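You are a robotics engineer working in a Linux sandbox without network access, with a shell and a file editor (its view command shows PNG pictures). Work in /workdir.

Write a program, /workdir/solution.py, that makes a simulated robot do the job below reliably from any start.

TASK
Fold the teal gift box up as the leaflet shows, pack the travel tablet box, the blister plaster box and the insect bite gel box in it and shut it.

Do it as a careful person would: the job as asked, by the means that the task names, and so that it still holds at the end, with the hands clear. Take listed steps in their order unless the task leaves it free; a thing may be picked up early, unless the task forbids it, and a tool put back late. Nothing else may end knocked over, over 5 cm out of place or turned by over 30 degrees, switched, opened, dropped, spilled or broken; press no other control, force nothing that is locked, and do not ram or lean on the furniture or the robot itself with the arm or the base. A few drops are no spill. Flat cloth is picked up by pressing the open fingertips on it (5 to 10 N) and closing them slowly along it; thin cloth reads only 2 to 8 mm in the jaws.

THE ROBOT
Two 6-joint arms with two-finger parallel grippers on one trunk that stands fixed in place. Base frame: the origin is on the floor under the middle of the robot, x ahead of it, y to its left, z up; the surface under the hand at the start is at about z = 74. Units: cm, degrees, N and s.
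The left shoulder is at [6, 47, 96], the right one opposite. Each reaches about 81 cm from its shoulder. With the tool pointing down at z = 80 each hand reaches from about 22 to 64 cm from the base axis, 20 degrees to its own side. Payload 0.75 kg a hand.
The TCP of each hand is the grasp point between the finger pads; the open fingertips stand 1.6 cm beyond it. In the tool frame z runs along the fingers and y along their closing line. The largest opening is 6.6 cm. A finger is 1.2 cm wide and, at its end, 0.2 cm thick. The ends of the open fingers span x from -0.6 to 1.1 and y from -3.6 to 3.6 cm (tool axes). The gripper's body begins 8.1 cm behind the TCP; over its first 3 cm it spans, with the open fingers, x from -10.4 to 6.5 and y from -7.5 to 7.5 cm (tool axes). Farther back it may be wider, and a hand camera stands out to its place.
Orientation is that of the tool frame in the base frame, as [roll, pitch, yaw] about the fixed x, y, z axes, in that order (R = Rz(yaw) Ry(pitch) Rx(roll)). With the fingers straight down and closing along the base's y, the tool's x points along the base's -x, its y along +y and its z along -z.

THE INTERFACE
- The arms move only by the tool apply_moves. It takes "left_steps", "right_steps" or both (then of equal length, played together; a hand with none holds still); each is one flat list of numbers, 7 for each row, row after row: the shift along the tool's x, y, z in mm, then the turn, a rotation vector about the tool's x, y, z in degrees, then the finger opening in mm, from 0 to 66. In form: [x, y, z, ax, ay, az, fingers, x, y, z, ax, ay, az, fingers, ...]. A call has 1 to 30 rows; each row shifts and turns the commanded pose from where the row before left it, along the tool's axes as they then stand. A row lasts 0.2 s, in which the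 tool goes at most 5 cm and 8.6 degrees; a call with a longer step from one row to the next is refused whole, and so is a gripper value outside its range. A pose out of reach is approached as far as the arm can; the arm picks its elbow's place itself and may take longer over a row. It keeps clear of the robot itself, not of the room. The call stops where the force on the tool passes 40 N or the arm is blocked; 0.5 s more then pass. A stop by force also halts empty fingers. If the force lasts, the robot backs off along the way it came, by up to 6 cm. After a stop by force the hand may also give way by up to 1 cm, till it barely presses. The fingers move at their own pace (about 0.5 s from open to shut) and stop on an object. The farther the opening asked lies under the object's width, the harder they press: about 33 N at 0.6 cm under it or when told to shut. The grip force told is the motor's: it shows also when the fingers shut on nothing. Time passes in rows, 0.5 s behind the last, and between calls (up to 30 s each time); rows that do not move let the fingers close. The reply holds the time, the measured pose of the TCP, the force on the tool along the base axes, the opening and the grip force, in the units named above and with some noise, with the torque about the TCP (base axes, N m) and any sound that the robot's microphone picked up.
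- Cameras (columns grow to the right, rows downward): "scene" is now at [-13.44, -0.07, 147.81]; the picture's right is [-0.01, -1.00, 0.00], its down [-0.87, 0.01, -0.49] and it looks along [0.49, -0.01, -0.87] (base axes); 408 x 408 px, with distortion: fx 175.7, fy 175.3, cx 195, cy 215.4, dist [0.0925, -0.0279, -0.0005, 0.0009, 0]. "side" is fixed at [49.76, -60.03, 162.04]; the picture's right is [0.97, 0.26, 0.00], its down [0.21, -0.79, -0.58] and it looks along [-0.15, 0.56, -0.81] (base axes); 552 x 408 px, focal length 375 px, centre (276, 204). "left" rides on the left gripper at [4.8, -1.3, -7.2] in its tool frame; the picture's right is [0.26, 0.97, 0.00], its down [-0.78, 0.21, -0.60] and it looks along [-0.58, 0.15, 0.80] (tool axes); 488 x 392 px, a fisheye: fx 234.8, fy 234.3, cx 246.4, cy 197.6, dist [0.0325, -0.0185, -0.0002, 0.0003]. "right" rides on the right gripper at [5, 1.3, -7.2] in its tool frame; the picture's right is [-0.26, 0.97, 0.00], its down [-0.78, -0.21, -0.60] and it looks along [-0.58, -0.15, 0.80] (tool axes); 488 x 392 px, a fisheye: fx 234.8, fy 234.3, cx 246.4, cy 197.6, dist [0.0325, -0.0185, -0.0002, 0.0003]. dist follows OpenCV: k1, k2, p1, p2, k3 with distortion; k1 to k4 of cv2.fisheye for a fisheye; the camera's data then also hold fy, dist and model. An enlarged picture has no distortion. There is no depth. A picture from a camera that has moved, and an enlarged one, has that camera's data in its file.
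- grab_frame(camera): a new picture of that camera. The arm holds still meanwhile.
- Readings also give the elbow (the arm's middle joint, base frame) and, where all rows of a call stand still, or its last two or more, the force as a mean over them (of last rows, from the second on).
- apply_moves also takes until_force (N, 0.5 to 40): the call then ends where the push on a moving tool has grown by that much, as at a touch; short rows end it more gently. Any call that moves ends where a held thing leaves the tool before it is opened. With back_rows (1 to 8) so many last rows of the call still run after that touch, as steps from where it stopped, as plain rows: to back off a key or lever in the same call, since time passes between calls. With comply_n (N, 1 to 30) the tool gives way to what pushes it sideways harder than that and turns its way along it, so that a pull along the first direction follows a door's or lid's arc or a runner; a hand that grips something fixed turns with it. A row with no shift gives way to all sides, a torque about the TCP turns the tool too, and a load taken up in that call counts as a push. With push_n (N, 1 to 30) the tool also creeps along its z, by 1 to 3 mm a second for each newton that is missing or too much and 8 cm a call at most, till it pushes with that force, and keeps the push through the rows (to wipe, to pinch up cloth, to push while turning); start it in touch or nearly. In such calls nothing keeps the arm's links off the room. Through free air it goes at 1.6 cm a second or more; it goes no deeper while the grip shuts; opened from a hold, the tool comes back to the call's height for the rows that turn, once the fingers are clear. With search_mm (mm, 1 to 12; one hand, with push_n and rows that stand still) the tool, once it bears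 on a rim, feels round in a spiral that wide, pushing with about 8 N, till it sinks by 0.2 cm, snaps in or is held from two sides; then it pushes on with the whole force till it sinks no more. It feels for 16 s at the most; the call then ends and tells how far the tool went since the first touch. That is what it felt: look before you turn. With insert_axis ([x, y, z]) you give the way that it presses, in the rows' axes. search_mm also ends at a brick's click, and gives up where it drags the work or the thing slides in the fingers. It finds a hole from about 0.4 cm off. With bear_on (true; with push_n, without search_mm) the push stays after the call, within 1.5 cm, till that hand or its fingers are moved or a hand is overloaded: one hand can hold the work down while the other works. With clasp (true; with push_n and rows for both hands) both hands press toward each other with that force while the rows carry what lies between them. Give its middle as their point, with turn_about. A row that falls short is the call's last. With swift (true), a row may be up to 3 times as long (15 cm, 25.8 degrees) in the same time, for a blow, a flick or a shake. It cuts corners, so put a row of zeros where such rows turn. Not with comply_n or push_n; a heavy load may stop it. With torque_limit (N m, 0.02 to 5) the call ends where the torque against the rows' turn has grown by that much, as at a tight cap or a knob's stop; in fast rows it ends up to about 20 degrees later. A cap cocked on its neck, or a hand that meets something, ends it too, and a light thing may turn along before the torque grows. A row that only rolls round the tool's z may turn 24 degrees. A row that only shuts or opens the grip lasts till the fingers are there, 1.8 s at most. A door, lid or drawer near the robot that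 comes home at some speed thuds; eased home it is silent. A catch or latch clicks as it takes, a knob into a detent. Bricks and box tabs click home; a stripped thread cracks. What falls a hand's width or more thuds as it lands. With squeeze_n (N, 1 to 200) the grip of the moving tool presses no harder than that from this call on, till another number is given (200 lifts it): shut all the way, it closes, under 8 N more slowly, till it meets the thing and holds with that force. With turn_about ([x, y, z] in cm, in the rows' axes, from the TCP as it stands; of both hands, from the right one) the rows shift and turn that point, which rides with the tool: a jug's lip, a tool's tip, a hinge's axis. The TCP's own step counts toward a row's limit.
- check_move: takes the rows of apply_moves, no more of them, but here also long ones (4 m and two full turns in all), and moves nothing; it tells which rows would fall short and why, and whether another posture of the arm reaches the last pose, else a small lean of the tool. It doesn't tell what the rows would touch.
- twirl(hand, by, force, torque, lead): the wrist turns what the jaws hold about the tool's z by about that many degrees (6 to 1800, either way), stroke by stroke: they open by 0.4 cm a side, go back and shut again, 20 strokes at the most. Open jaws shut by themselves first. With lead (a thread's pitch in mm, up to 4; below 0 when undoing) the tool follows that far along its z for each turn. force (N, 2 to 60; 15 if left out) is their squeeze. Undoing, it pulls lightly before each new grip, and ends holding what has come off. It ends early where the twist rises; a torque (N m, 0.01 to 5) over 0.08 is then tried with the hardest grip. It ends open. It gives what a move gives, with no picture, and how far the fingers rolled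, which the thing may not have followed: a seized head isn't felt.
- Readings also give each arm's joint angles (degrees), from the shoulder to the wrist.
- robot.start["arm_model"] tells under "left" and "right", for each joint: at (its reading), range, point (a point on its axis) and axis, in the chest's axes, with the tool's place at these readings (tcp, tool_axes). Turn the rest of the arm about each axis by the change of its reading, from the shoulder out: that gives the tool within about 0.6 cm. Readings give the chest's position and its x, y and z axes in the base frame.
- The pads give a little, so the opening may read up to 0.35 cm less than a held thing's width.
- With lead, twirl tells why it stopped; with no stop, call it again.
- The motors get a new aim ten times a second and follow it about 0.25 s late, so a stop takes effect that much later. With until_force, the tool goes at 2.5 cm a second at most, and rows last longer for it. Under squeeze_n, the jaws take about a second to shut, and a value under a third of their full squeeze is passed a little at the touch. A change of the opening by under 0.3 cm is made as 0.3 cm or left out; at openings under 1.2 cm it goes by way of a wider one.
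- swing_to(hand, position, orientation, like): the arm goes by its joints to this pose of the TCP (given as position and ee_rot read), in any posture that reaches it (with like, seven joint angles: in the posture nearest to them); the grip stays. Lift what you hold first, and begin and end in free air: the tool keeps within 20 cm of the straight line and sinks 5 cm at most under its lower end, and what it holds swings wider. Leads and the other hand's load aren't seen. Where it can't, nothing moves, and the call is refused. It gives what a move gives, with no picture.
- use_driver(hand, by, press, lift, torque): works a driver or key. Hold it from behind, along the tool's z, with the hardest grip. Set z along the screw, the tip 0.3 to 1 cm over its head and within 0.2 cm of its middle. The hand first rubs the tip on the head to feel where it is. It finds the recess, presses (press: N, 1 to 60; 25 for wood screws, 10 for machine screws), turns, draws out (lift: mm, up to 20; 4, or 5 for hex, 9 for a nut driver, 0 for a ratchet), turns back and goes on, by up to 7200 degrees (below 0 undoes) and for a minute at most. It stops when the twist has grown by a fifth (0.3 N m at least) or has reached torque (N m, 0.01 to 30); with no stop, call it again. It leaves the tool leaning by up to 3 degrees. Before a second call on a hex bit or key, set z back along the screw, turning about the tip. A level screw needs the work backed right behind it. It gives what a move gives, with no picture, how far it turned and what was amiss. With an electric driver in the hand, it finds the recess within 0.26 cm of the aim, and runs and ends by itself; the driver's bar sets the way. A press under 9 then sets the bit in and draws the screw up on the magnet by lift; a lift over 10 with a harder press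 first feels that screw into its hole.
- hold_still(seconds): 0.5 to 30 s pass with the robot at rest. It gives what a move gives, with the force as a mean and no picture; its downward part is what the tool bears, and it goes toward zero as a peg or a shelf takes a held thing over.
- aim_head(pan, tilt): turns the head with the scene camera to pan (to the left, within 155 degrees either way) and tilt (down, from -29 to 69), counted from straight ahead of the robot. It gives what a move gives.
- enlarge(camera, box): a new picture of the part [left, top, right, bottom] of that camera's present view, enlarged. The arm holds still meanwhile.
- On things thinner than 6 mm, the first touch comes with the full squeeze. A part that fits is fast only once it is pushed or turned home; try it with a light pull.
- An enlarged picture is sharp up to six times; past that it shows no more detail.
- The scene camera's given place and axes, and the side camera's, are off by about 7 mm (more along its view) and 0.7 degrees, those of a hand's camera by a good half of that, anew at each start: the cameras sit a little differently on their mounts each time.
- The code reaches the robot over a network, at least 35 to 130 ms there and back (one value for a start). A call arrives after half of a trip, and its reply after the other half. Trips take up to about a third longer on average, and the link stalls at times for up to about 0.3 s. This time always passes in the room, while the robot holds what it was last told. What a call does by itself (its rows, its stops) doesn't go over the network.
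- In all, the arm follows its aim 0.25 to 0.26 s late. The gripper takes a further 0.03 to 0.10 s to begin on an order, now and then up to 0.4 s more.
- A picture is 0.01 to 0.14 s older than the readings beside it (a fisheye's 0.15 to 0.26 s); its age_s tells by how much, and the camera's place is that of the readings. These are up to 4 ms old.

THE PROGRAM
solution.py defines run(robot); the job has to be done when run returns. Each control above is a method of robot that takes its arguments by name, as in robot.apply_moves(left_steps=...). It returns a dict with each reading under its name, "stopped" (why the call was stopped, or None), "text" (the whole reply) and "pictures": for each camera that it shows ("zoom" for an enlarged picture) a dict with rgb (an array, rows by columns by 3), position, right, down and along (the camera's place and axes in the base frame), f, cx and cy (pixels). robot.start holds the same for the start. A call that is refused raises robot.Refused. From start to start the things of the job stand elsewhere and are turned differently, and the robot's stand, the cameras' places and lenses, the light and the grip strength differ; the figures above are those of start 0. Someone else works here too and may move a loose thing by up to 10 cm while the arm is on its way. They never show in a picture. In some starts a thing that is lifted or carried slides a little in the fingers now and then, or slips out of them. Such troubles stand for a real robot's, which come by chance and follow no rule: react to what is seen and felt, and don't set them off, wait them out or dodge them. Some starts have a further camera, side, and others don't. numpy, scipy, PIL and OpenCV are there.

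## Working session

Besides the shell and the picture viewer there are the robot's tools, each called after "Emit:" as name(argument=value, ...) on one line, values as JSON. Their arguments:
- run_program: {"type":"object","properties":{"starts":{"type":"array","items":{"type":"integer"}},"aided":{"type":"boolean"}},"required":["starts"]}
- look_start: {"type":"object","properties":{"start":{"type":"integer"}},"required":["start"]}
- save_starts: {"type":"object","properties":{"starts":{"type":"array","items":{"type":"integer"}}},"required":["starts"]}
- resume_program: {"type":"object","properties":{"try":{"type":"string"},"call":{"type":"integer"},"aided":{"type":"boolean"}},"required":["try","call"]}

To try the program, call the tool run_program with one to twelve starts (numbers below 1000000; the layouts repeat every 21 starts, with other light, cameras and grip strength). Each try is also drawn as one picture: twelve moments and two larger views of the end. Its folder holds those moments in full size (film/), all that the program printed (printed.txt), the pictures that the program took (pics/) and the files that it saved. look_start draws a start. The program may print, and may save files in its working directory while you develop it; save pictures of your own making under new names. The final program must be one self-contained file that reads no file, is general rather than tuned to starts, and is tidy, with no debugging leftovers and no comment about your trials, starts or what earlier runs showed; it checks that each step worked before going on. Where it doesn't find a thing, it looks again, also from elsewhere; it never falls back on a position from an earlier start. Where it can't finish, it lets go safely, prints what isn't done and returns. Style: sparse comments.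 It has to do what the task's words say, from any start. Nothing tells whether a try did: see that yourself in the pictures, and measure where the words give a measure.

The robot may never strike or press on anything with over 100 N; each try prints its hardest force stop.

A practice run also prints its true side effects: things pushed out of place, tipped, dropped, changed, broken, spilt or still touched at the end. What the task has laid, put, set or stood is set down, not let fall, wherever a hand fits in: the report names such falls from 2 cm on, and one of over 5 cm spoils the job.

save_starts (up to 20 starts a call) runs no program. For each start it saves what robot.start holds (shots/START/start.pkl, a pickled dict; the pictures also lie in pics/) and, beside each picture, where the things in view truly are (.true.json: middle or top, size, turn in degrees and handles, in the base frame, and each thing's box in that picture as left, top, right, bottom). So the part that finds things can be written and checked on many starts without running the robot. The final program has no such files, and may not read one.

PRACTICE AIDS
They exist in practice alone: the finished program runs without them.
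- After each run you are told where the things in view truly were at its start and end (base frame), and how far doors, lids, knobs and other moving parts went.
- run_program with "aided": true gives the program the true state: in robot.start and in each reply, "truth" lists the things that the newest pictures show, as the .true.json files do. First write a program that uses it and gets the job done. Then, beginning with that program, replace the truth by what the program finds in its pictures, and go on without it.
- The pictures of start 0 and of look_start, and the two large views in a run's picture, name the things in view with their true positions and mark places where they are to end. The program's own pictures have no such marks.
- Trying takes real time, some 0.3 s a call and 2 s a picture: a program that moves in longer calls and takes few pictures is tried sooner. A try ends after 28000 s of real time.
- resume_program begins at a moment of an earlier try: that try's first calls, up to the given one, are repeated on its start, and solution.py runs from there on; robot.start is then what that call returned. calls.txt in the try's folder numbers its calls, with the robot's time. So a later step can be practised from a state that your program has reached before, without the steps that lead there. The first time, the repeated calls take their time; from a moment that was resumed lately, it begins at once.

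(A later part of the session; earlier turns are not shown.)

View /workdir/v/a.png

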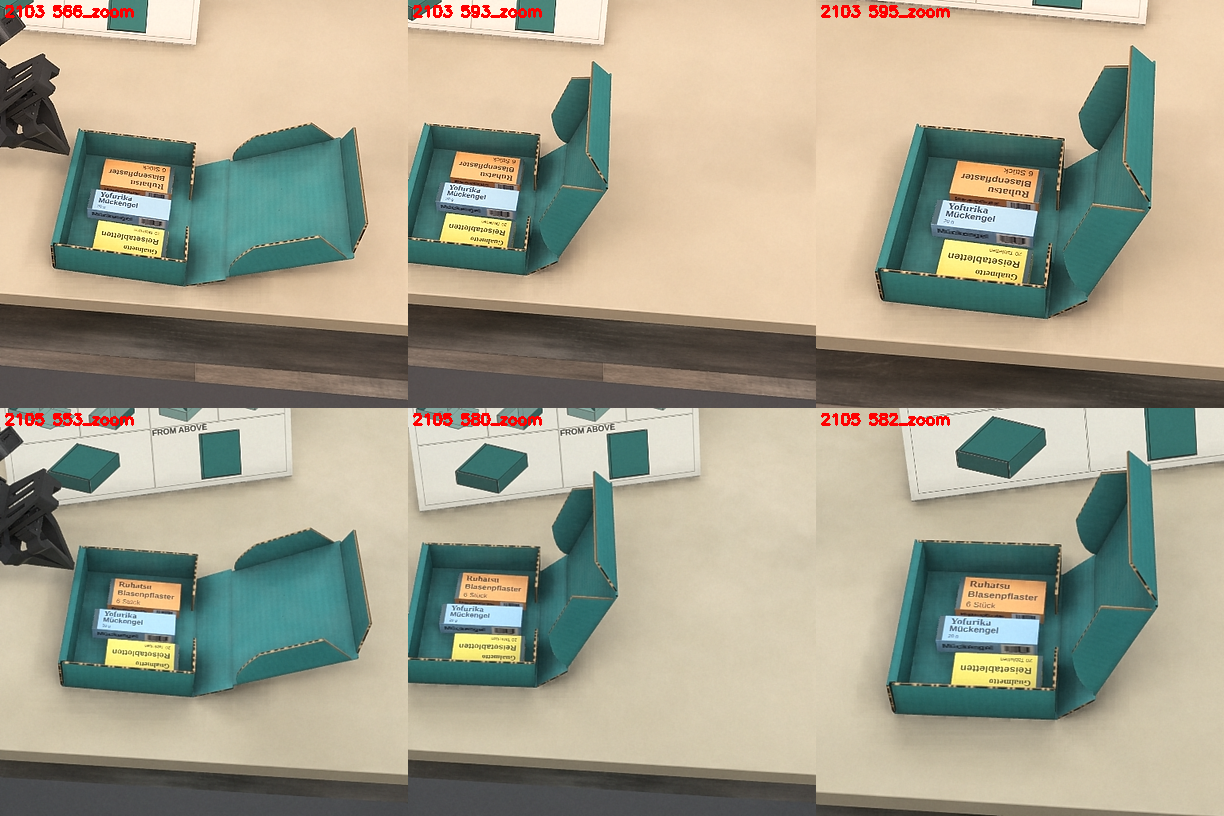

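```bash
cd /workdir && wc -l dev/*.py solution.py && cat b.sh && cat dev/d_fold.py
```

```text
    63 dev/a_base.py
    38 dev/an1.py
    29 dev/an2.py
    37 dev/an3.py
    18 dev/an4.py
    12 dev/an5.py
    16 dev/an6.py
    16 dev/an7.py
    14 dev/an8.py
   289 dev/b_arm.py
     3 dev/build.py
    75 dev/c_box.py
   179 dev/c_eyes.py
    39 dev/c_find.py
   192 dev/c_fit.py
   143 dev/c_see.py
   532 dev/d_fold.py
    25 dev/d_job0.py
   103 dev/d_pack.py
    54 dev/e1.py
     2 dev/e2.py
   278 dev/e_job.py
    11 dev/ed.py
    38 dev/exp1.py
    16 dev/f_run.py
     8 dev/fake.py
    56 dev/fit0.py
    16 dev/h1.py
    12 dev/h2.py
    34 dev/h3.py
     6 dev/h4.py
    10 dev/h5.py
    10 dev/h6.py
    29 dev/h7.py
    67 dev/harness.py
    30 dev/kin.py
     2 dev/lib.py
    21 dev/lint.py
     9 dev/lk.py
     7 dev/mont.py
     6 dev/off.py
     2 dev/p_tmp.py
     6 dev/release.py
     9 dev/t1.py
    13 dev/t10.py
    14 dev/t11.py
    12 dev/t12.py
     7 dev/t13.py
    14 dev/t14.py
    21 dev/t15.py
    53 dev/t16.py
    14 dev/t17.py
    12 dev/t2.py
     8 dev/t3.py
    29 dev/t4.py
    15 dev/t5.py
    15 dev/t6.py
    18 dev/t7.py
    12 dev/t8.py
    17 dev/t9.py
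   101 dev/x_dbg.py
    60 dev/x_eyes.py
  1885 solution.py
  4882 total
cd /workdir; python3 dev/build.py a_base b_arm c_box c_see c_find c_fit c_eyes x_dbg x_eyes d_fold d_pack e_job e2; python3 -c 'import solution'
# ---------------------------------------------------------------- moves on the card

class Crease:
    """Tool poses in the plane across a crease: points are (outward, up), a positive tilt leans over the box."""

    def __init__(self, box, origin, out, along, lean, camera):
        self.origin, self.out, self.along = box.at(*origin, 0), box.dir(*out, 0), box.dir(*along, 0)
        self.lean, self.camera = lean, camera

    def pose(self, point, tilt, width, finger, force=(0, 0)):
        """Puts the outer fingertip (1), the inner one (-1) or their middle (0) at that point."""
        across = self.out * cos(tilt) + Z * sin(tilt)
        down = self.out * sin(tilt) - Z * cos(tilt)
        R = tool_frame(down * cos(self.lean) - self.along * sin(self.lean), self.along * self.camera)
        tip = (self.origin + self.out * point[0] + Z * point[1] - finger * across * (width / 2 + 0.07)
               - down * 0.49 * abs(sin(self.lean)))
        return Pose(tip, R, width, self.out * force[0] + Z * force[1])

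    def tip(self, pose, finger):
        """Where a fingertip is in that pose."""
        across = pose.R[:, 1] * np.sign(pose.R[:, 1] @ self.out)
        point = pose.tip + finger * across * (pose.width / 2 + 0.07) - self.origin
        return vec(point @ self.out, point[2] - 0.49 * abs(sin(self.lean)))

    def span(self, inner, outer, force):
        """Puts both fingertips at given points."""
        gap = np.asarray(outer) - inner
        return self.pose(inner, atan2(gap[1], gap[0]), np.linalg.norm(gap) - 0.14, -1, force)


def on_wall(wall, roll, radius):
    """A point on the inner wall's back, seen from the front crease."""
    return (polar(4.8, wall) + polar(0.7, wall + np.clip(roll - 22, 0, 90)) + polar(radius, wall + roll)
            + polar(0.2, wall + roll - 90) + [0, 0.15])


def leaning(arm, tip, tilt, width=0.0):
    radial = unit((tip - arm.shoulder) * [1, 1, 0])
    return Pose(tip + Z * 0.49 * sin(tilt), tool_frame(radial * sin(tilt) - Z * cos(tilt), -radial), width)


def track(arm, points, margin=6):
    """The most upright poses in which the arm reaches all those points, or None."""
    for tilt in range(5, 51, 5):
        poses = [leaning(arm, point, tilt) for point in points]
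        if all(arm.reaches(pose, margin) for pose in poses):
            return poses


class Folder:
    """The moves that work the card."""

    def clear(self, *arms, height=11):
        self.rig.move({a: [a.aim.moved(force=0 * Z),
                           a.aim.moved(Z * max(0, TABLE + height - a.aim.tip[2]), force=0 * Z)] for a in arms})

    def park(self, *arms, shift=0):
        arms = [a for a in arms if a.aim is not a.park or np.any(shift)]
        if arms:
            self.clear(*arms)
            self.rig.travel(*[(a, a.park.moved(shift) if np.any(shift) else a.park) for a in arms])

    def hover(self, arm, pose, height):
        self.clear(arm, height=height)
        self.rig.travel((arm, within_reach(arm, pose.moved(Z * max(0, TABLE + height - pose.tip[2]), force=0 * Z), 2)))

    def approach(self, arm, pose, height=11, above=1.2):
        self.hover(arm, pose, height)
        if not self.held():
            self.confirm()
        self.rig.go(arm, pose.moved(Z * above, force=0 * Z), learn=True)
        self.rig.settle(arm)

    def held(self):
        return any(a.aim.force.any() for a in self.rig.arms.values())

    def rub(self, tracks, press):
        """Presses shut fingertips on something and slides it along."""
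        rig = self.rig
        rig.move({a: [t[0].moved(Z)] for a, t in tracks.items()}, learn=True)
        rig.move({a: [t[0], t[0].moved(force=-press * Z)] for a, t in tracks.items()}, 0.4)
        rig.move({a: [p.moved(force=press * (0.45 * unit(p.tip - q.tip + 1e-6) - Z)) for q, p in zip(t, t[1:])]
                  for a, t in tracks.items()}, 0.8)
        rig.move({a: [a.pose().moved(force=-4 * Z), a.pose().moved(Z)] for a in tracks}, 0.5)

    def drag(self, goal):
        """Slides the flat blank, with both hands where it has to turn."""
        start = self.box
        stages = [start.placed(start.c + 1.1 * t * (goal.c - start.c), start.yaw + 1.3 * t * wrap(goal.yaw - start.yaw))
                  for t in np.linspace(0, 1, 6)]

        def first(arm, spots):
            ways = ([box.at(u, v, CARD) for box in stages] for u, v in spots)
            return next(filter(None, (track(arm, w) for w in ways if min(p[0] for p in w) > self.table.edge + 2.5)), None)

        tracks = {self.front: first(self.front, [(u, v) for v in (-10, -5) for u in (0, 5, -5)]),
                  self.back: first(self.back, [(u, v) for v in (19, 23, 15) for u in (0, 5, -5)])}
        if not all(tracks.values()):
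            stages = [start.placed(box.c + t * X * 2, start.yaw) for t, box in zip(np.linspace(0, 1, 6), stages)]
            arm = min(tracks, key=lambda a: np.linalg.norm(a.shoulder - start.c))
            tracks = {arm: first(arm, [(u, v) for v in (3, -3) for u in (0, -5)])}
            if not tracks[arm]:
                raise Failed('the blank is out of reach')
        self.rig.travel(*[(a, t[0].moved(5 * Z)) for a, t in tracks.items()])
        self.confirm(1.0)
        self.rub(tracks, 14)
        self.box = stages[4]

    def holding(self, arm, v, lean):
        side = 1 if arm is self.back else -1
        R = tool_frame(self.box.dir(0, -side * sin(lean), -cos(lean)), self.box.dir(1, 0, 0))
        return Pose(self.box.at(0, v, CARD + 0.1), R, 0)

    def hold(self, arm, v, lean):
        pose = self.holding(arm, v, lean)
        self.approach(arm, pose)
        self.rig.go(arm, pose, pose.moved(force=-27 * Z), step=0.6)

    def slide(self, arm, centre):
        """Moves the box along with the hand that holds it."""
        shift = centre - self.box.c
        force = -12 * Z + 4 * unit(shift)
        self.rig.go(arm, arm.aim.moved(force=force), arm.aim.moved(shift, force=force),
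                    arm.aim.moved(shift, force=-25 * Z), step=0.8)
        self.box = self.box.placed(centre, self.box.yaw)

    def swivel(self, arm, v, turn):
        """Turns the box about the hand that holds it."""
        pivot, spot = self.holder.pose().tip * [1, 1, 0], self.box.at(0, v, CARD)
        poses = track(arm, [pivot + rot(Z * (turn + np.sign(turn)) * t) @ (spot - pivot) for t in np.linspace(0, 1, 4)])
        if poses:
            self.hover(arm, poses[0], 9)
            firm = self.holder.aim.moved((self.holder.pose().tip - self.holder.aim.tip) * [1, 1, 0])
            self.rig.go(self.holder, firm.moved(force=-9 * Z), step=0.6)
            self.rub({arm: poses}, 16)
            self.rig.go(self.holder, firm, step=0.6)
            self.park(arm)

    def side_crease(self, side, v, lean, camera=-1):
        return Crease(self.box, (8.65 * side, v), (side, 0), (0, 1), lean, camera)

    def front_crease(self, v=-7.65, lean=4):
        return Crease(self.box, (0, v), (0, -1), (1, 0), lean, 1)

    def back_crease(self, v=7.65, lean=0):
        return Crease(self.box, (0, v), (0, 1), (1, 0), lean, 1)

    def prise(self, arm, crease, length, top, bite=0.0, rest=0.0):
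        """One tip presses inside a flat crease, the other squeezes the panel's edge and lifts it; returns how far."""
        rig, bite, ahead = self.rig, bite + 0.07 * (self.attempt % 4), np.interp(rest, [2, 10], [0, 20])
        down = crease.pose((length + 0.5, 0), -3, min(6.55, length + 2.4), 1)
        self.approach(arm, down)
        rig.go(arm, down, down.moved(force=-6 * Z), step=0.4)
        level = crease.tip(arm.pose(), -1)[1] - 0.1

        def spanning(angle, gap, slide=0.0):
            edge = polar(length, angle) + [outer - length - gap, level - 0.2]
            ease = np.interp(np.linalg.norm(arm.force), [29, 36], [0, 0.25]) * (angle > 24)
            pose = crease.span((inner + slide, level), edge, (-10, -24) if slide else (-4, -16))
            return pose.moved(crease.out * (ease - bite) * (slide > 0), width=pose.width - 0.6 * slide)

        inner, outer = (crease.tip(arm.pose(), finger)[0] for finger in (-1, 1))
        for gap in (0, 0.4, 0.4, 0.4, 0.4):
            rig.go(arm, *[spanning(0, gap)] * 2, step=0.6, squeeze_n=16)
            before, (inner, outer) = outer, (crease.tip(arm.pose(), finger)[0] for finger in (-1, 1))
            if gap and (arm.grip > 5 or before - outer < 0.12):
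                break
        self.note('close', arm, crease)
        lifted, slide = 0, np.clip(-0.3 - 0.6 * inner, 0.35, 0.6)
        for angles in ((0, 0, 1, 3, 6, 9, 12), (15, 18, 21), (24, (top - ahead) * 0.85), (top - ahead,)):
            rig.go(arm, *[spanning(a, 0.55, slide) for a in angles], step=0.6, squeeze_n=16)
            self.note('prised', arm, crease)
            if arm.grip < 2:
                break
            lifted = angles[-1] + ahead
        loose = arm.aim = arm.pose().moved(width=arm.width + 0.4, force=-12 * Z)
        rig.go(arm, loose, loose.moved(0.3 * Z, force=0 * Z), loose.moved(Z + 0.5 * crease.out, force=0 * Z),
               step=0.9, squeeze_n=200)
        return lifted

    def feel(self, arm, way, force, reach):
        """Creeps that way until the hand bears on something; returns how far it went."""
        start, gone = arm.aim, 0
        for _ in range(6):
            self.rig.go(arm, *[start.moved(way * (gone + 0.12), force=way * force)] * 2, step=0.5)
            before, gone = gone, (arm.pose().tip - start.tip) @ way
            if gone - before < 0.12 or gone > reach:
                break
        self.note('feel %.2f' % gone)
        return gone

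    def push_side(self, arm, side, rest, top=156):
        """Swings a side that stands ajar over with the outer finger, so far that it springs back to upright."""
        rig, crease = self.rig, self.side_crease(side, 3.6, 28 if side < 0 else 16)
        under = np.clip(4.8 * sin(rest) - 0.2, 0.3, 1.1)

        def arc(angle, force, off=0.0):
            if angle < 75:
                point = polar(4.8, angle) - polar(np.interp(angle, [rest, 75], [under, 1.15]), 75)
            else:
                point = polar(np.interp(angle, [90, 135], [3.65, 4]), angle) + polar(0.15, angle - 90)
            return crease.pose(point + [off + 0.07, 0.05], np.interp(angle, [90, 150], [-8, -3]), 6, 1,
                               polar(force, max(angle, 50) + 90))

        self.approach(arm, arc(rest, 0, 1.3), above=1.5)
        rig.go(arm, arc(rest, 0, 1.3), arc(rest, 0, 0.3), step=0.5, learn=True)
        off = np.clip(0.3 - self.feel(arm, -crease.out, 6, 0.8), -0.5, 0.4)
        rig.go(arm, *[arc(a, np.interp(a, [30, 60, 135], [7, 6, 9]), off * min(1, 2 - a / 75))
                      for a in np.linspace(rest, 135, 19)[1:]], step=0.6)
        self.note('pushed', arm, crease)
        for force in (11, 15, 19, 23, 26, 28):
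            tip = crease.tip(arm.pose(), 1)
            angle = atan2(tip[1] - 0.35, tip[0]) % 360
            if angle > top:
                break
            aim = crease.pose(tip + polar(0.25, angle + 100), -3, 6, 1, polar(force, max(angle + 105, 255)))
            rig.go(arm, aim, aim, step=0.5)
        else:
            self.note('prebear %.0f' % angle, arm, crease)
            rig.bear_down(arm, 27)
        self.note('bear %.0f' % angle, arm, crease)
        rig.go(arm, *[arc(a, 0).moved(Z * (top - a) / 30) for a in np.linspace(top - 5, 65, 5)], step=1.2)

    def sweep_ear(self, arm, side, end):
        """Sweeps an ear round with one fingertip, low down so as not to tip the side over."""
        box, top = self.box, 182 if end > 0 else 177 - 2 * side
        wall, start = min(box.angles['side', side], 90), min(box.angles['ear', side, end], 60) - 22
        R = tool_frame(box.dir(0, -end * sin(22), -cos(22)), box.dir(0, -end, 0))

        def arc(angle, lift=0.0):
            height = np.interp(angle, [60, 135], [1.5, 3.3])
            gap = np.interp(angle, [-40, 0, 45, 90, 135, 170], [0.5, 0.15, 0.45, 0.6, 0.85, 0.85])
            width = np.interp(angle, [-50, 0], [5.2, 3.0])
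            along, inward = polar(4.0, angle) + polar(gap, angle - 90)
            u = 8.65 + (height + (angle > 100)) * cos(wall) - inward - width / 2 - 0.07
            return Pose(box.at(side * u, end * (7.3 + along), height + 0.2 + lift), R, width)

        self.approach(arm, arc(start), above=0.3)
        self.rig.go(arm, *[arc(a) for a in np.linspace(start, top, 15)], step=0.8)
        self.note('ear', arm)
        self.box = box.bent({('ear', side, end): 90})
        self.rig.go(arm, *[arc(a, (top - a) / 40) for a in np.linspace(top, 95, 4)], step=1.2)

    def nudge(self, arm, side):
        """Sets a side upright again."""
        crease = self.side_crease(side, -3, -25, 1)
        beside = crease.pose((2.4, 3.6), 8, 4.5, 1)
        self.approach(arm, beside, above=0.3)
        self.rig.go(arm, beside, crease.pose((-0.1, 3.6), 8, 4.5, 1, (-3, 0)), step=0.5)
        self.note('nudge', arm, crease)
        self.rig.go(arm, crease.pose((1.0, 3.6), 8, 4.5, 1), step=0.3)
        self.box = self.box.bent({('side', side): 86})

    def roll_front(self, arm):
        """Raises the front wall and curls the inner wall over the ears."""
        rig, crease, angles = self.rig, self.front_crease(), self.box.angles
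        wall, roll = max(angles['front'], 0), angles['top'] + angles['inner']

        def under(wall, roll, depth, force):
            point = on_wall(wall, roll, 4.5) - polar(depth, 78) - [0.15, 0]
            return crease.pose(np.maximum(point, [-9, 0.1]), -38, 0, -1, polar(force, 150))

        def behind(wall, roll, radius, width, force):
            return crease.pose(on_wall(wall, roll, radius), -38, width, -1, polar(force, wall + roll + 80))

        def astride(roll, lift=0.0):
            radius, height, force = (np.interp(roll, [70, 100, 128, 150, 156], values) for values in (
                (1.8, 1.8, 2.2, 3.8, 3.85), (4.2, 3, 2.6, 1.85, 1.55), (9, 11, 11, 6, 5)))
            return crease.span(on_wall(89, roll, radius) + [0, lift], (0.25, height), (0, 0 if lift else -force))

        def outside(wall, off, tilt):
            return crease.pose(polar(4.8, wall) - polar(1.1, max(wall, 75)) + [0.2 + off, 0], tilt, 6.6, 1, (-4, 0))

        rise = [behind(a, max(b, roll), *rest) for a, b, *rest in (
            (70, 32, 2.0, 6.2, 3), (90, 28, 1.6, 6.2, 5), (90, 50, 1.7, 6.2, 10), (90, 70, 1.8, 5.5, 12),
            (89, 88, 1.8, 4.2, 12))]
        if roll > 72:
            self.approach(arm, outside(wall, 1.3, -8))
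            rig.go(arm, outside(wall, 1.3, -8), *[outside(a, 0, -8) for a in np.linspace(wall, 89, 5)],
                   outside(89, 0, np.interp(roll, [70, 120], [-46, -25])), step=0.6)
            self.note('outside', arm, crease)
            rise = [astride(min(roll, 100), 0.8), astride(min(roll, 100))]
        elif wall > 30:
            self.approach(arm, behind(wall, roll, 2.0, 5, 0).moved(1.5 * crease.out + 0.5 * Z), above=0.6)
        else:
            start = under(wall, roll, 0.9, 0)
            self.approach(arm, start.moved(1.2 * crease.out), above=0.6)
            rig.go(arm, start.moved(1.2 * crease.out), start.moved(0.3 * crease.out), step=0.5, learn=True)
            self.feel(arm, -crease.out, 5, 0.6)
            lift = [under(max(a, wall), b, depth, 3) for a, b, depth in ((5, 22, 0.8), (15, 33, 1.0), (28, 45, 1.4))
                    if a + b > wall + roll]
            rig.go(arm, *lift, behind(50, 38, 2.8, 3, 3), *rise, astride(100), step=0.6)
            self.note('raised', arm, crease)
            # This first stroke levers the ears into the inner wall's way; easing off lets them spring back.
            rig.go(arm, *[pose.moved(force=0 * Z) for pose in rise[::-1]], step=1.0)
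        self.box = self.box.bent({'front': 52, 'top': 40, 'inner': 30})
        inward = -crease.out * min(0.15 + 0.1 * self.attempt, 0.4)
        rig.go(arm, *rise, astride(105).moved(inward), astride(119).moved(inward), step=0.5)
        self.note('tuck', arm, crease)
        if crease.tip(arm.pose(), -1)[1] > 4.45 or crease.tip(arm.pose(), 1)[0] > 1.1:
            raise Stopped('the inner wall sticks on the ears')
        rig.go(arm, *[astride(a) for a in (128, 139, 150, 156)], step=0.4)
        self.note('tucked', arm, crease)

    def straddle_front(self, arm):
        pose = self.front_crease().pose((1, 1.5), 0, 4.4, 1)
        self.approach(arm, pose, above=4.5)
        self.rig.go(arm, pose, step=0.8)

    def seat_front(self, arm):
        """Squeezes the rolled wall and rocks the hand, to lift the tabs over the base and then into their slots."""
        rig, crease = self.rig, self.front_crease()
        for _ in range(2):
            excess = crease.tip(arm.pose(), 1)[1] - 1.25
            if excess > 0.15:
                rig.go(arm, *[arm.aim.moved(-min(excess, 0.7) * Z)] * 2, step=0.4)
                self.note('low', arm, crease)
        height = 1.3 - np.clip(arm.pose().tip[2] - arm.aim.tip[2], -0.2, 0.3)

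        def rock(tilt, force):
            pose = crease.pose((0.15, height), tilt, np.clip(arm.width - 0.4, 1, 2), 1, (0, -force))
            rig.go(arm, pose.moved(width=0), step=0.4)
            self.note('seat %d' % tilt, arm, crease)
            return arm.width

        if not any(0.6 < rock(tilt, 2) < 1.3 for tilt in (2, -4, -9, -14, -19)):
            raise Stopped('the inner wall does not come upright')
        for tilt, force in ((-8, 2), (0, 10), (7, 20), (13, 22)):
            rock(tilt, force)
            if tilt > 2 and 'click' in rig.heard:
                break
        rig.go(arm, *[arm.pose().moved(width=3.5)] * 2)
        self.box = self.box.bent(ROLLED)

    def press_ridge(self, arm):
        """Presses the rolled wall home, with a fingertip near each tab."""
        pose = Crease(self.box, (0, -7.15), (1, 0), (0, 1), 0, -1).pose((0, 5.15), 0, 6, 0)
        self.approach(arm, pose)
        self.rig.go(arm, pose, pose.moved(force=-22 * Z), step=0.4)
        self.rig.bear_down(arm, 24)
        self.note('ridge', arm)

    def expect_card(self, arm):
        if not 0.08 < arm.width < 1.3:
            raise Stopped('the card is not in the jaws')

    def swing_back(self, arm):
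        """Takes the flap, draws the back wall up by it and lowers it again to where it will rest."""
        rig, start = self.rig, self.box.angles['back']
        flap = np.clip(self.box.angles['flap'], 17 if start < 8 else -15, 70)

        def pinch(slope, width, pull=0):
            tilt = min(max(flap, 42) - 90 + slope, 18)
            point = polar(19.12, slope) + polar(2.2, tilt + 90 if slope > start else slope + flap) + [0, 0.15]
            crease = self.back_crease(lean=np.interp(slope, [35, 88], [0, 30]))
            return crease.pose(point, tilt, width, 0, polar(pull, slope + 20))

        ready = pinch(start, 2.2 if flap < 35 and start < 8 else 4)
        self.approach(arm, ready.moved(-3 * ready.R[:, 2]), above=0.3)
        rig.go(arm, ready, *[pinch(start, 0)] * 3, step=0.5)
        self.note('pinched %.2f' % arm.width, arm)
        self.expect_card(arm)
        rig.go(arm, *[pinch(a, 0, 9) for a in np.linspace(start + 4, 87, 10)], step=1.2)
        self.note('lifted', arm)
        rig.go(arm, *[pinch(a, 0, 3) for a in np.linspace(87, 36, 7)], step=1.5)
        self.note('lowered', arm)
        self.let_go(arm)

    def let_go(self, arm):
        loose = arm.aim.moved(width=2.2, force=0 * Z)
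        self.rig.go(arm, loose, loose, loose.moved(-4 * loose.R[:, 2]))

    def at_wing(self, side, raised, point, turn, width):
        """A hand that points down the lid from its end; the point is (outward, off the lid) from the wing's crease."""
        R, p = self.box.bent({'back': self.box.angles['back'] + raised}).frames()['lid']
        return Pose(R @ vec(side * (8.2 + point[0]), 22.9, point[1]) + p,
                    tool_frame(-R @ Y, R @ vec(side * cos(turn), 0, sin(turn))), width)

    def come_along(self, arm, pose):
        ready = pose.moved(-4 * pose.R[:, 2])
        self.hover(arm, pose.moved(-9 * pose.R[:, 2]), 12)
        self.rig.go(arm, ready, learn=True)
        self.rig.settle(arm)
        self.rig.go(arm, pose, step=0.8, learn=True)

    def twist_wing(self, arm, side):
        """Pinches a wing's end and turns it up about its crease."""
        rig, rest, lift = self.rig, self.box.angles['wing', side], max(0, 37 - self.box.angles['back'])

        def pinch(angle, width):
            return self.at_wing(side, lift * min((angle - rest) / 40, 1), polar(3.0, angle), angle, width)

        self.come_along(arm, pinch(rest, 5))
        rig.go(arm, *[pinch(rest, 0)] * 4, step=0.5)
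        self.note('pinched %.2f' % arm.width, arm)
        self.expect_card(arm)
        self.box = self.box.bent({('wing', side): 25})
        rig.go(arm, *[pinch(a, 0) for a in np.linspace(rest, 122, 10)])
        self.note('twisted %.2f' % arm.width, arm)
        self.expect_card(arm)
        self.box = self.box.bent({('wing', side): 63})
        loose = self.at_wing(side, 0, polar(3.2, 65), 65, 2.5)
        rig.go(arm, *[pinch(a, 0) for a in (110, 95, 80, 65)], pinch(65, 2.5), loose,
               loose.moved(-9 * loose.R[:, 2] + 4 * Z))

    def crimp_wing(self, arm, side):
        """Squeezes a raised wing flat on to the lid, with one finger under the lid."""
        rig, rest = self.rig, self.box.angles['wing', side]

        def span(under, over, raised):
            gap = over - under
            return self.at_wing(side, raised, (under + over) / 2, atan2(gap[1], gap[0]) + 90, np.linalg.norm(gap))

        def folded(angle):
            under = vec(np.interp(angle, [60, 90, 130], [-2.2, -4.2, -3.4]), -0.15)
            return span(under, polar(np.interp(angle, [90, 150], [3.9, 3.5]), angle) + polar(0.2, angle - 90), 4)

        edge = polar(3.9, rest)
        under, over = vec(edge[0] - 4.2, -0.15), edge + [1.1, 0]
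        self.come_along(arm, span(under, over, -4))
        rig.go(arm, span(under, over, 4), *[folded(a) for a in (rest, 90, 105, 120, 140, 160)],
               *[folded(172).moved(width=0)] * 3, step=0.8)
        self.note('crimped %.2f' % arm.width, arm)
        if 0.36 < arm.width < 1.3:
            self.box = self.box.bent({('wing', side): 97})
        loose = span(vec(-1.5, -1), vec(0.2, 5.3), 0)
        rig.go(arm, folded(130), folded(100).moved(width=5.8), loose, loose.moved(-9 * loose.R[:, 2]), step=1.2)

    def twist_flap(self, arm):
        """Pinches the flap and bends it a little past square, so that it keeps some spring to hold the lid."""
        rig, slope, rest = self.rig, self.box.angles['back'], self.box.angles['flap']

        def pinch(angle, width, lead=0):
            wall = slope - np.interp(angle, [50, 100], [0, slope - 20])
            point = polar(19.12, wall) + polar(1.9, wall + angle) + [0, 0.15]
            return self.back_crease().pose(point, wall + angle + lead - 90, width, 0)

        self.come_along(arm, pinch(rest, 5))
        rig.go(arm, *[pinch(rest, 0)] * 4, step=0.5)
        self.note('pinched %.2f' % arm.width, arm)
        self.expect_card(arm)
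        rig.go(arm, *[pinch(a, 0, 8) for a in np.linspace(rest, 99, 8)])
        self.note('twisted %.2f' % arm.width, arm)
        rig.go(arm, *[pinch(a, 0) for a in (90, 70, 50)])
        self.let_go(arm)

    def anchor(self, arm):
        pose = self.front_crease().pose((-0.35, 5.1), -44, 0, 1)
        self.approach(arm, pose)
        self.rig.go(arm, pose, pose.moved(force=-22 * Z), step=0.6)

    def on_lid(self, wall, force=0, off=0.0):
        """The pose of a shut hand against the lid's end."""
        point = polar(19.12, wall) + [off, 0.15] + polar(0.15, wall - 45) - polar(1.8, np.clip(wall, 78, 90))
        return self.back_crease().pose(np.maximum(point, [-99, 0.3]), -38, 0, -1, polar(force, 168))

    def over_back(self, lid, force=0, backing=0):
        """One fingertip on the lid, the other behind the back wall."""
        inner = vec(0, 4.95) + polar(4.6, 90 + lid) + polar(0.15, lid)
        outer = vec(np.interp(lid, [45, 58], [1.1, 0.15]), np.interp(lid, [45, 58], [4.8, 4.1]))
        if lid < 45:
            outer = inner + polar(np.interp(lid, [0, 45], [3, 5.6]), -38)
        return self.back_crease().span(inner, outer, polar(force, 180 + min(lid + 15, 90)) - [backing, 0])

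    def lower_lid(self):
        """Raises the back wall and brings the lid over until its wings are inside."""
        rig, arm = self.rig, self.back
        wall, lid = self.box.angles['back'], self.box.angles['lid']

        def behind(angle, off, force):
            return self.back_crease().pose(polar(4.2, angle) + polar(0.2, angle - 90) + [off, 0],
                                           max(angle - 134, -66), 5, 1, polar(force, angle + 90))

        if wall + lid < 86:
            self.hover(arm, self.on_lid(wall + lid - 4, 0, 4.5), 16)
            rig.go(arm, self.on_lid(wall + lid - 4, 0, 4.5), self.on_lid(wall + lid - 4, 0, 1.5))
            rig.go(arm, *[self.on_lid(a, 3) for a in np.linspace(wall + lid, 90, 7)], step=1.2)
            self.note('up', arm)
            rig.go(arm, self.over_back(0, 5), step=1.2)
            rig.go(arm, *[self.over_back(a, 5) for a in (20, 40, 50)], step=0.7)
        else:
            self.hover(arm, behind(wall, 5, 0), 11)
            rig.go(arm, behind(wall, 5, 0), behind(wall, 2, 0))
            rig.go(arm, *[behind(a, 0, 5) for a in np.linspace(wall, 90, 5)], step=0.6)
            self.note('behind', arm)
        rig.go(arm, self.over_back(58, 3, 2), step=0.7)
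        self.note('lowered', arm, self.back_crease())

    def tuck_flap(self):
        """Straddles the lid's end, bends the flap in and takes the lid down, while the other hand backs the box up."""
        rig, front, back = self.rig, self.front, self.back
        crease = self.front_crease(lean=15)

        def astride(slope, flap, force):
            corner = vec(-15.3 - miss, 4.95) + polar(14.32, slope)
            inner = corner - polar(2.5, slope) + polar(0.15, slope + 90)
            outer = corner + polar(2.9, slope - flap) + polar(0.2, slope - flap + 90)
            return crease.span(inner, outer, polar(force, slope - flap - 90) + polar(2, slope - 90))

        miss = 0
        first = astride(27, 36, 0)
        rig.go(front, front.aim.moved(force=0 * Z), front.aim.moved(4 * crease.out + Z, force=0 * Z),
               first.moved(7 * crease.out + 4 * Z), first.moved(-crease.out + 4 * Z))
        rig.go(front, first, step=0.6)
        self.note('first', front, crease)
        for slope, flap, force in ((26, 60, 2), (24, 80, 5), (22, 95, 7), (20, 103, 8), (18, 103, 8), (13.5, 103, 8)):
            rig.move({front: [astride(slope, flap, force)], back: [self.over_back(58, 0, 1 + 0.8 * force)]}, 0.4)
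            lag = (crease.tip(front.pose(), 1) - crease.tip(front.aim, 1))[0]
            lag += (self.back_crease().tip(back.pose(), 1) - self.back_crease().tip(back.aim, 1))[0]
            self.note(f'f{slope} {flap} {lag - miss:.2f}', front, crease)
            miss = np.clip(0.3 * miss + 0.7 * lag, -0.8, 0.8)

        def sunk(height, tilt, force):
            return crease.pose((-3.8 - miss, height), tilt, 3.4, -1, (0, -force))

        rig.move({front: [sunk(6.6, -19, 4)], back: [self.over_back(58, 0, 3)]}, 0.4)
        self.note('open', front, crease)
        rig.go(front, sunk(5.9, -6, 6), step=0.4)
        self.note('down', front, crease)
        rig.go(back, back.aim.moved(force=0 * Z), back.aim.moved(Z - crease.out, force=0 * Z), step=0.4)

    def press_rim(self):
        """Presses the lid's edge down and feels whether it has come flush with the front wall."""
        arm, crease = self.front, self.front_crease()
        pose = crease.pose((-0.6, 5.05), 0, 1.8, 1)
        self.approach(arm, pose, above=2.5)
        for force, limit in ((5, 6.4), (26, 5.6)):
            self.rig.go(arm, pose.moved(force=-force * Z), step=0.4)
            self.note('rim', arm, crease)
            if crease.tip(arm.pose(), 1)[1] > limit:
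                raise Stopped('the lid does not go down')
        self.flush = True
```

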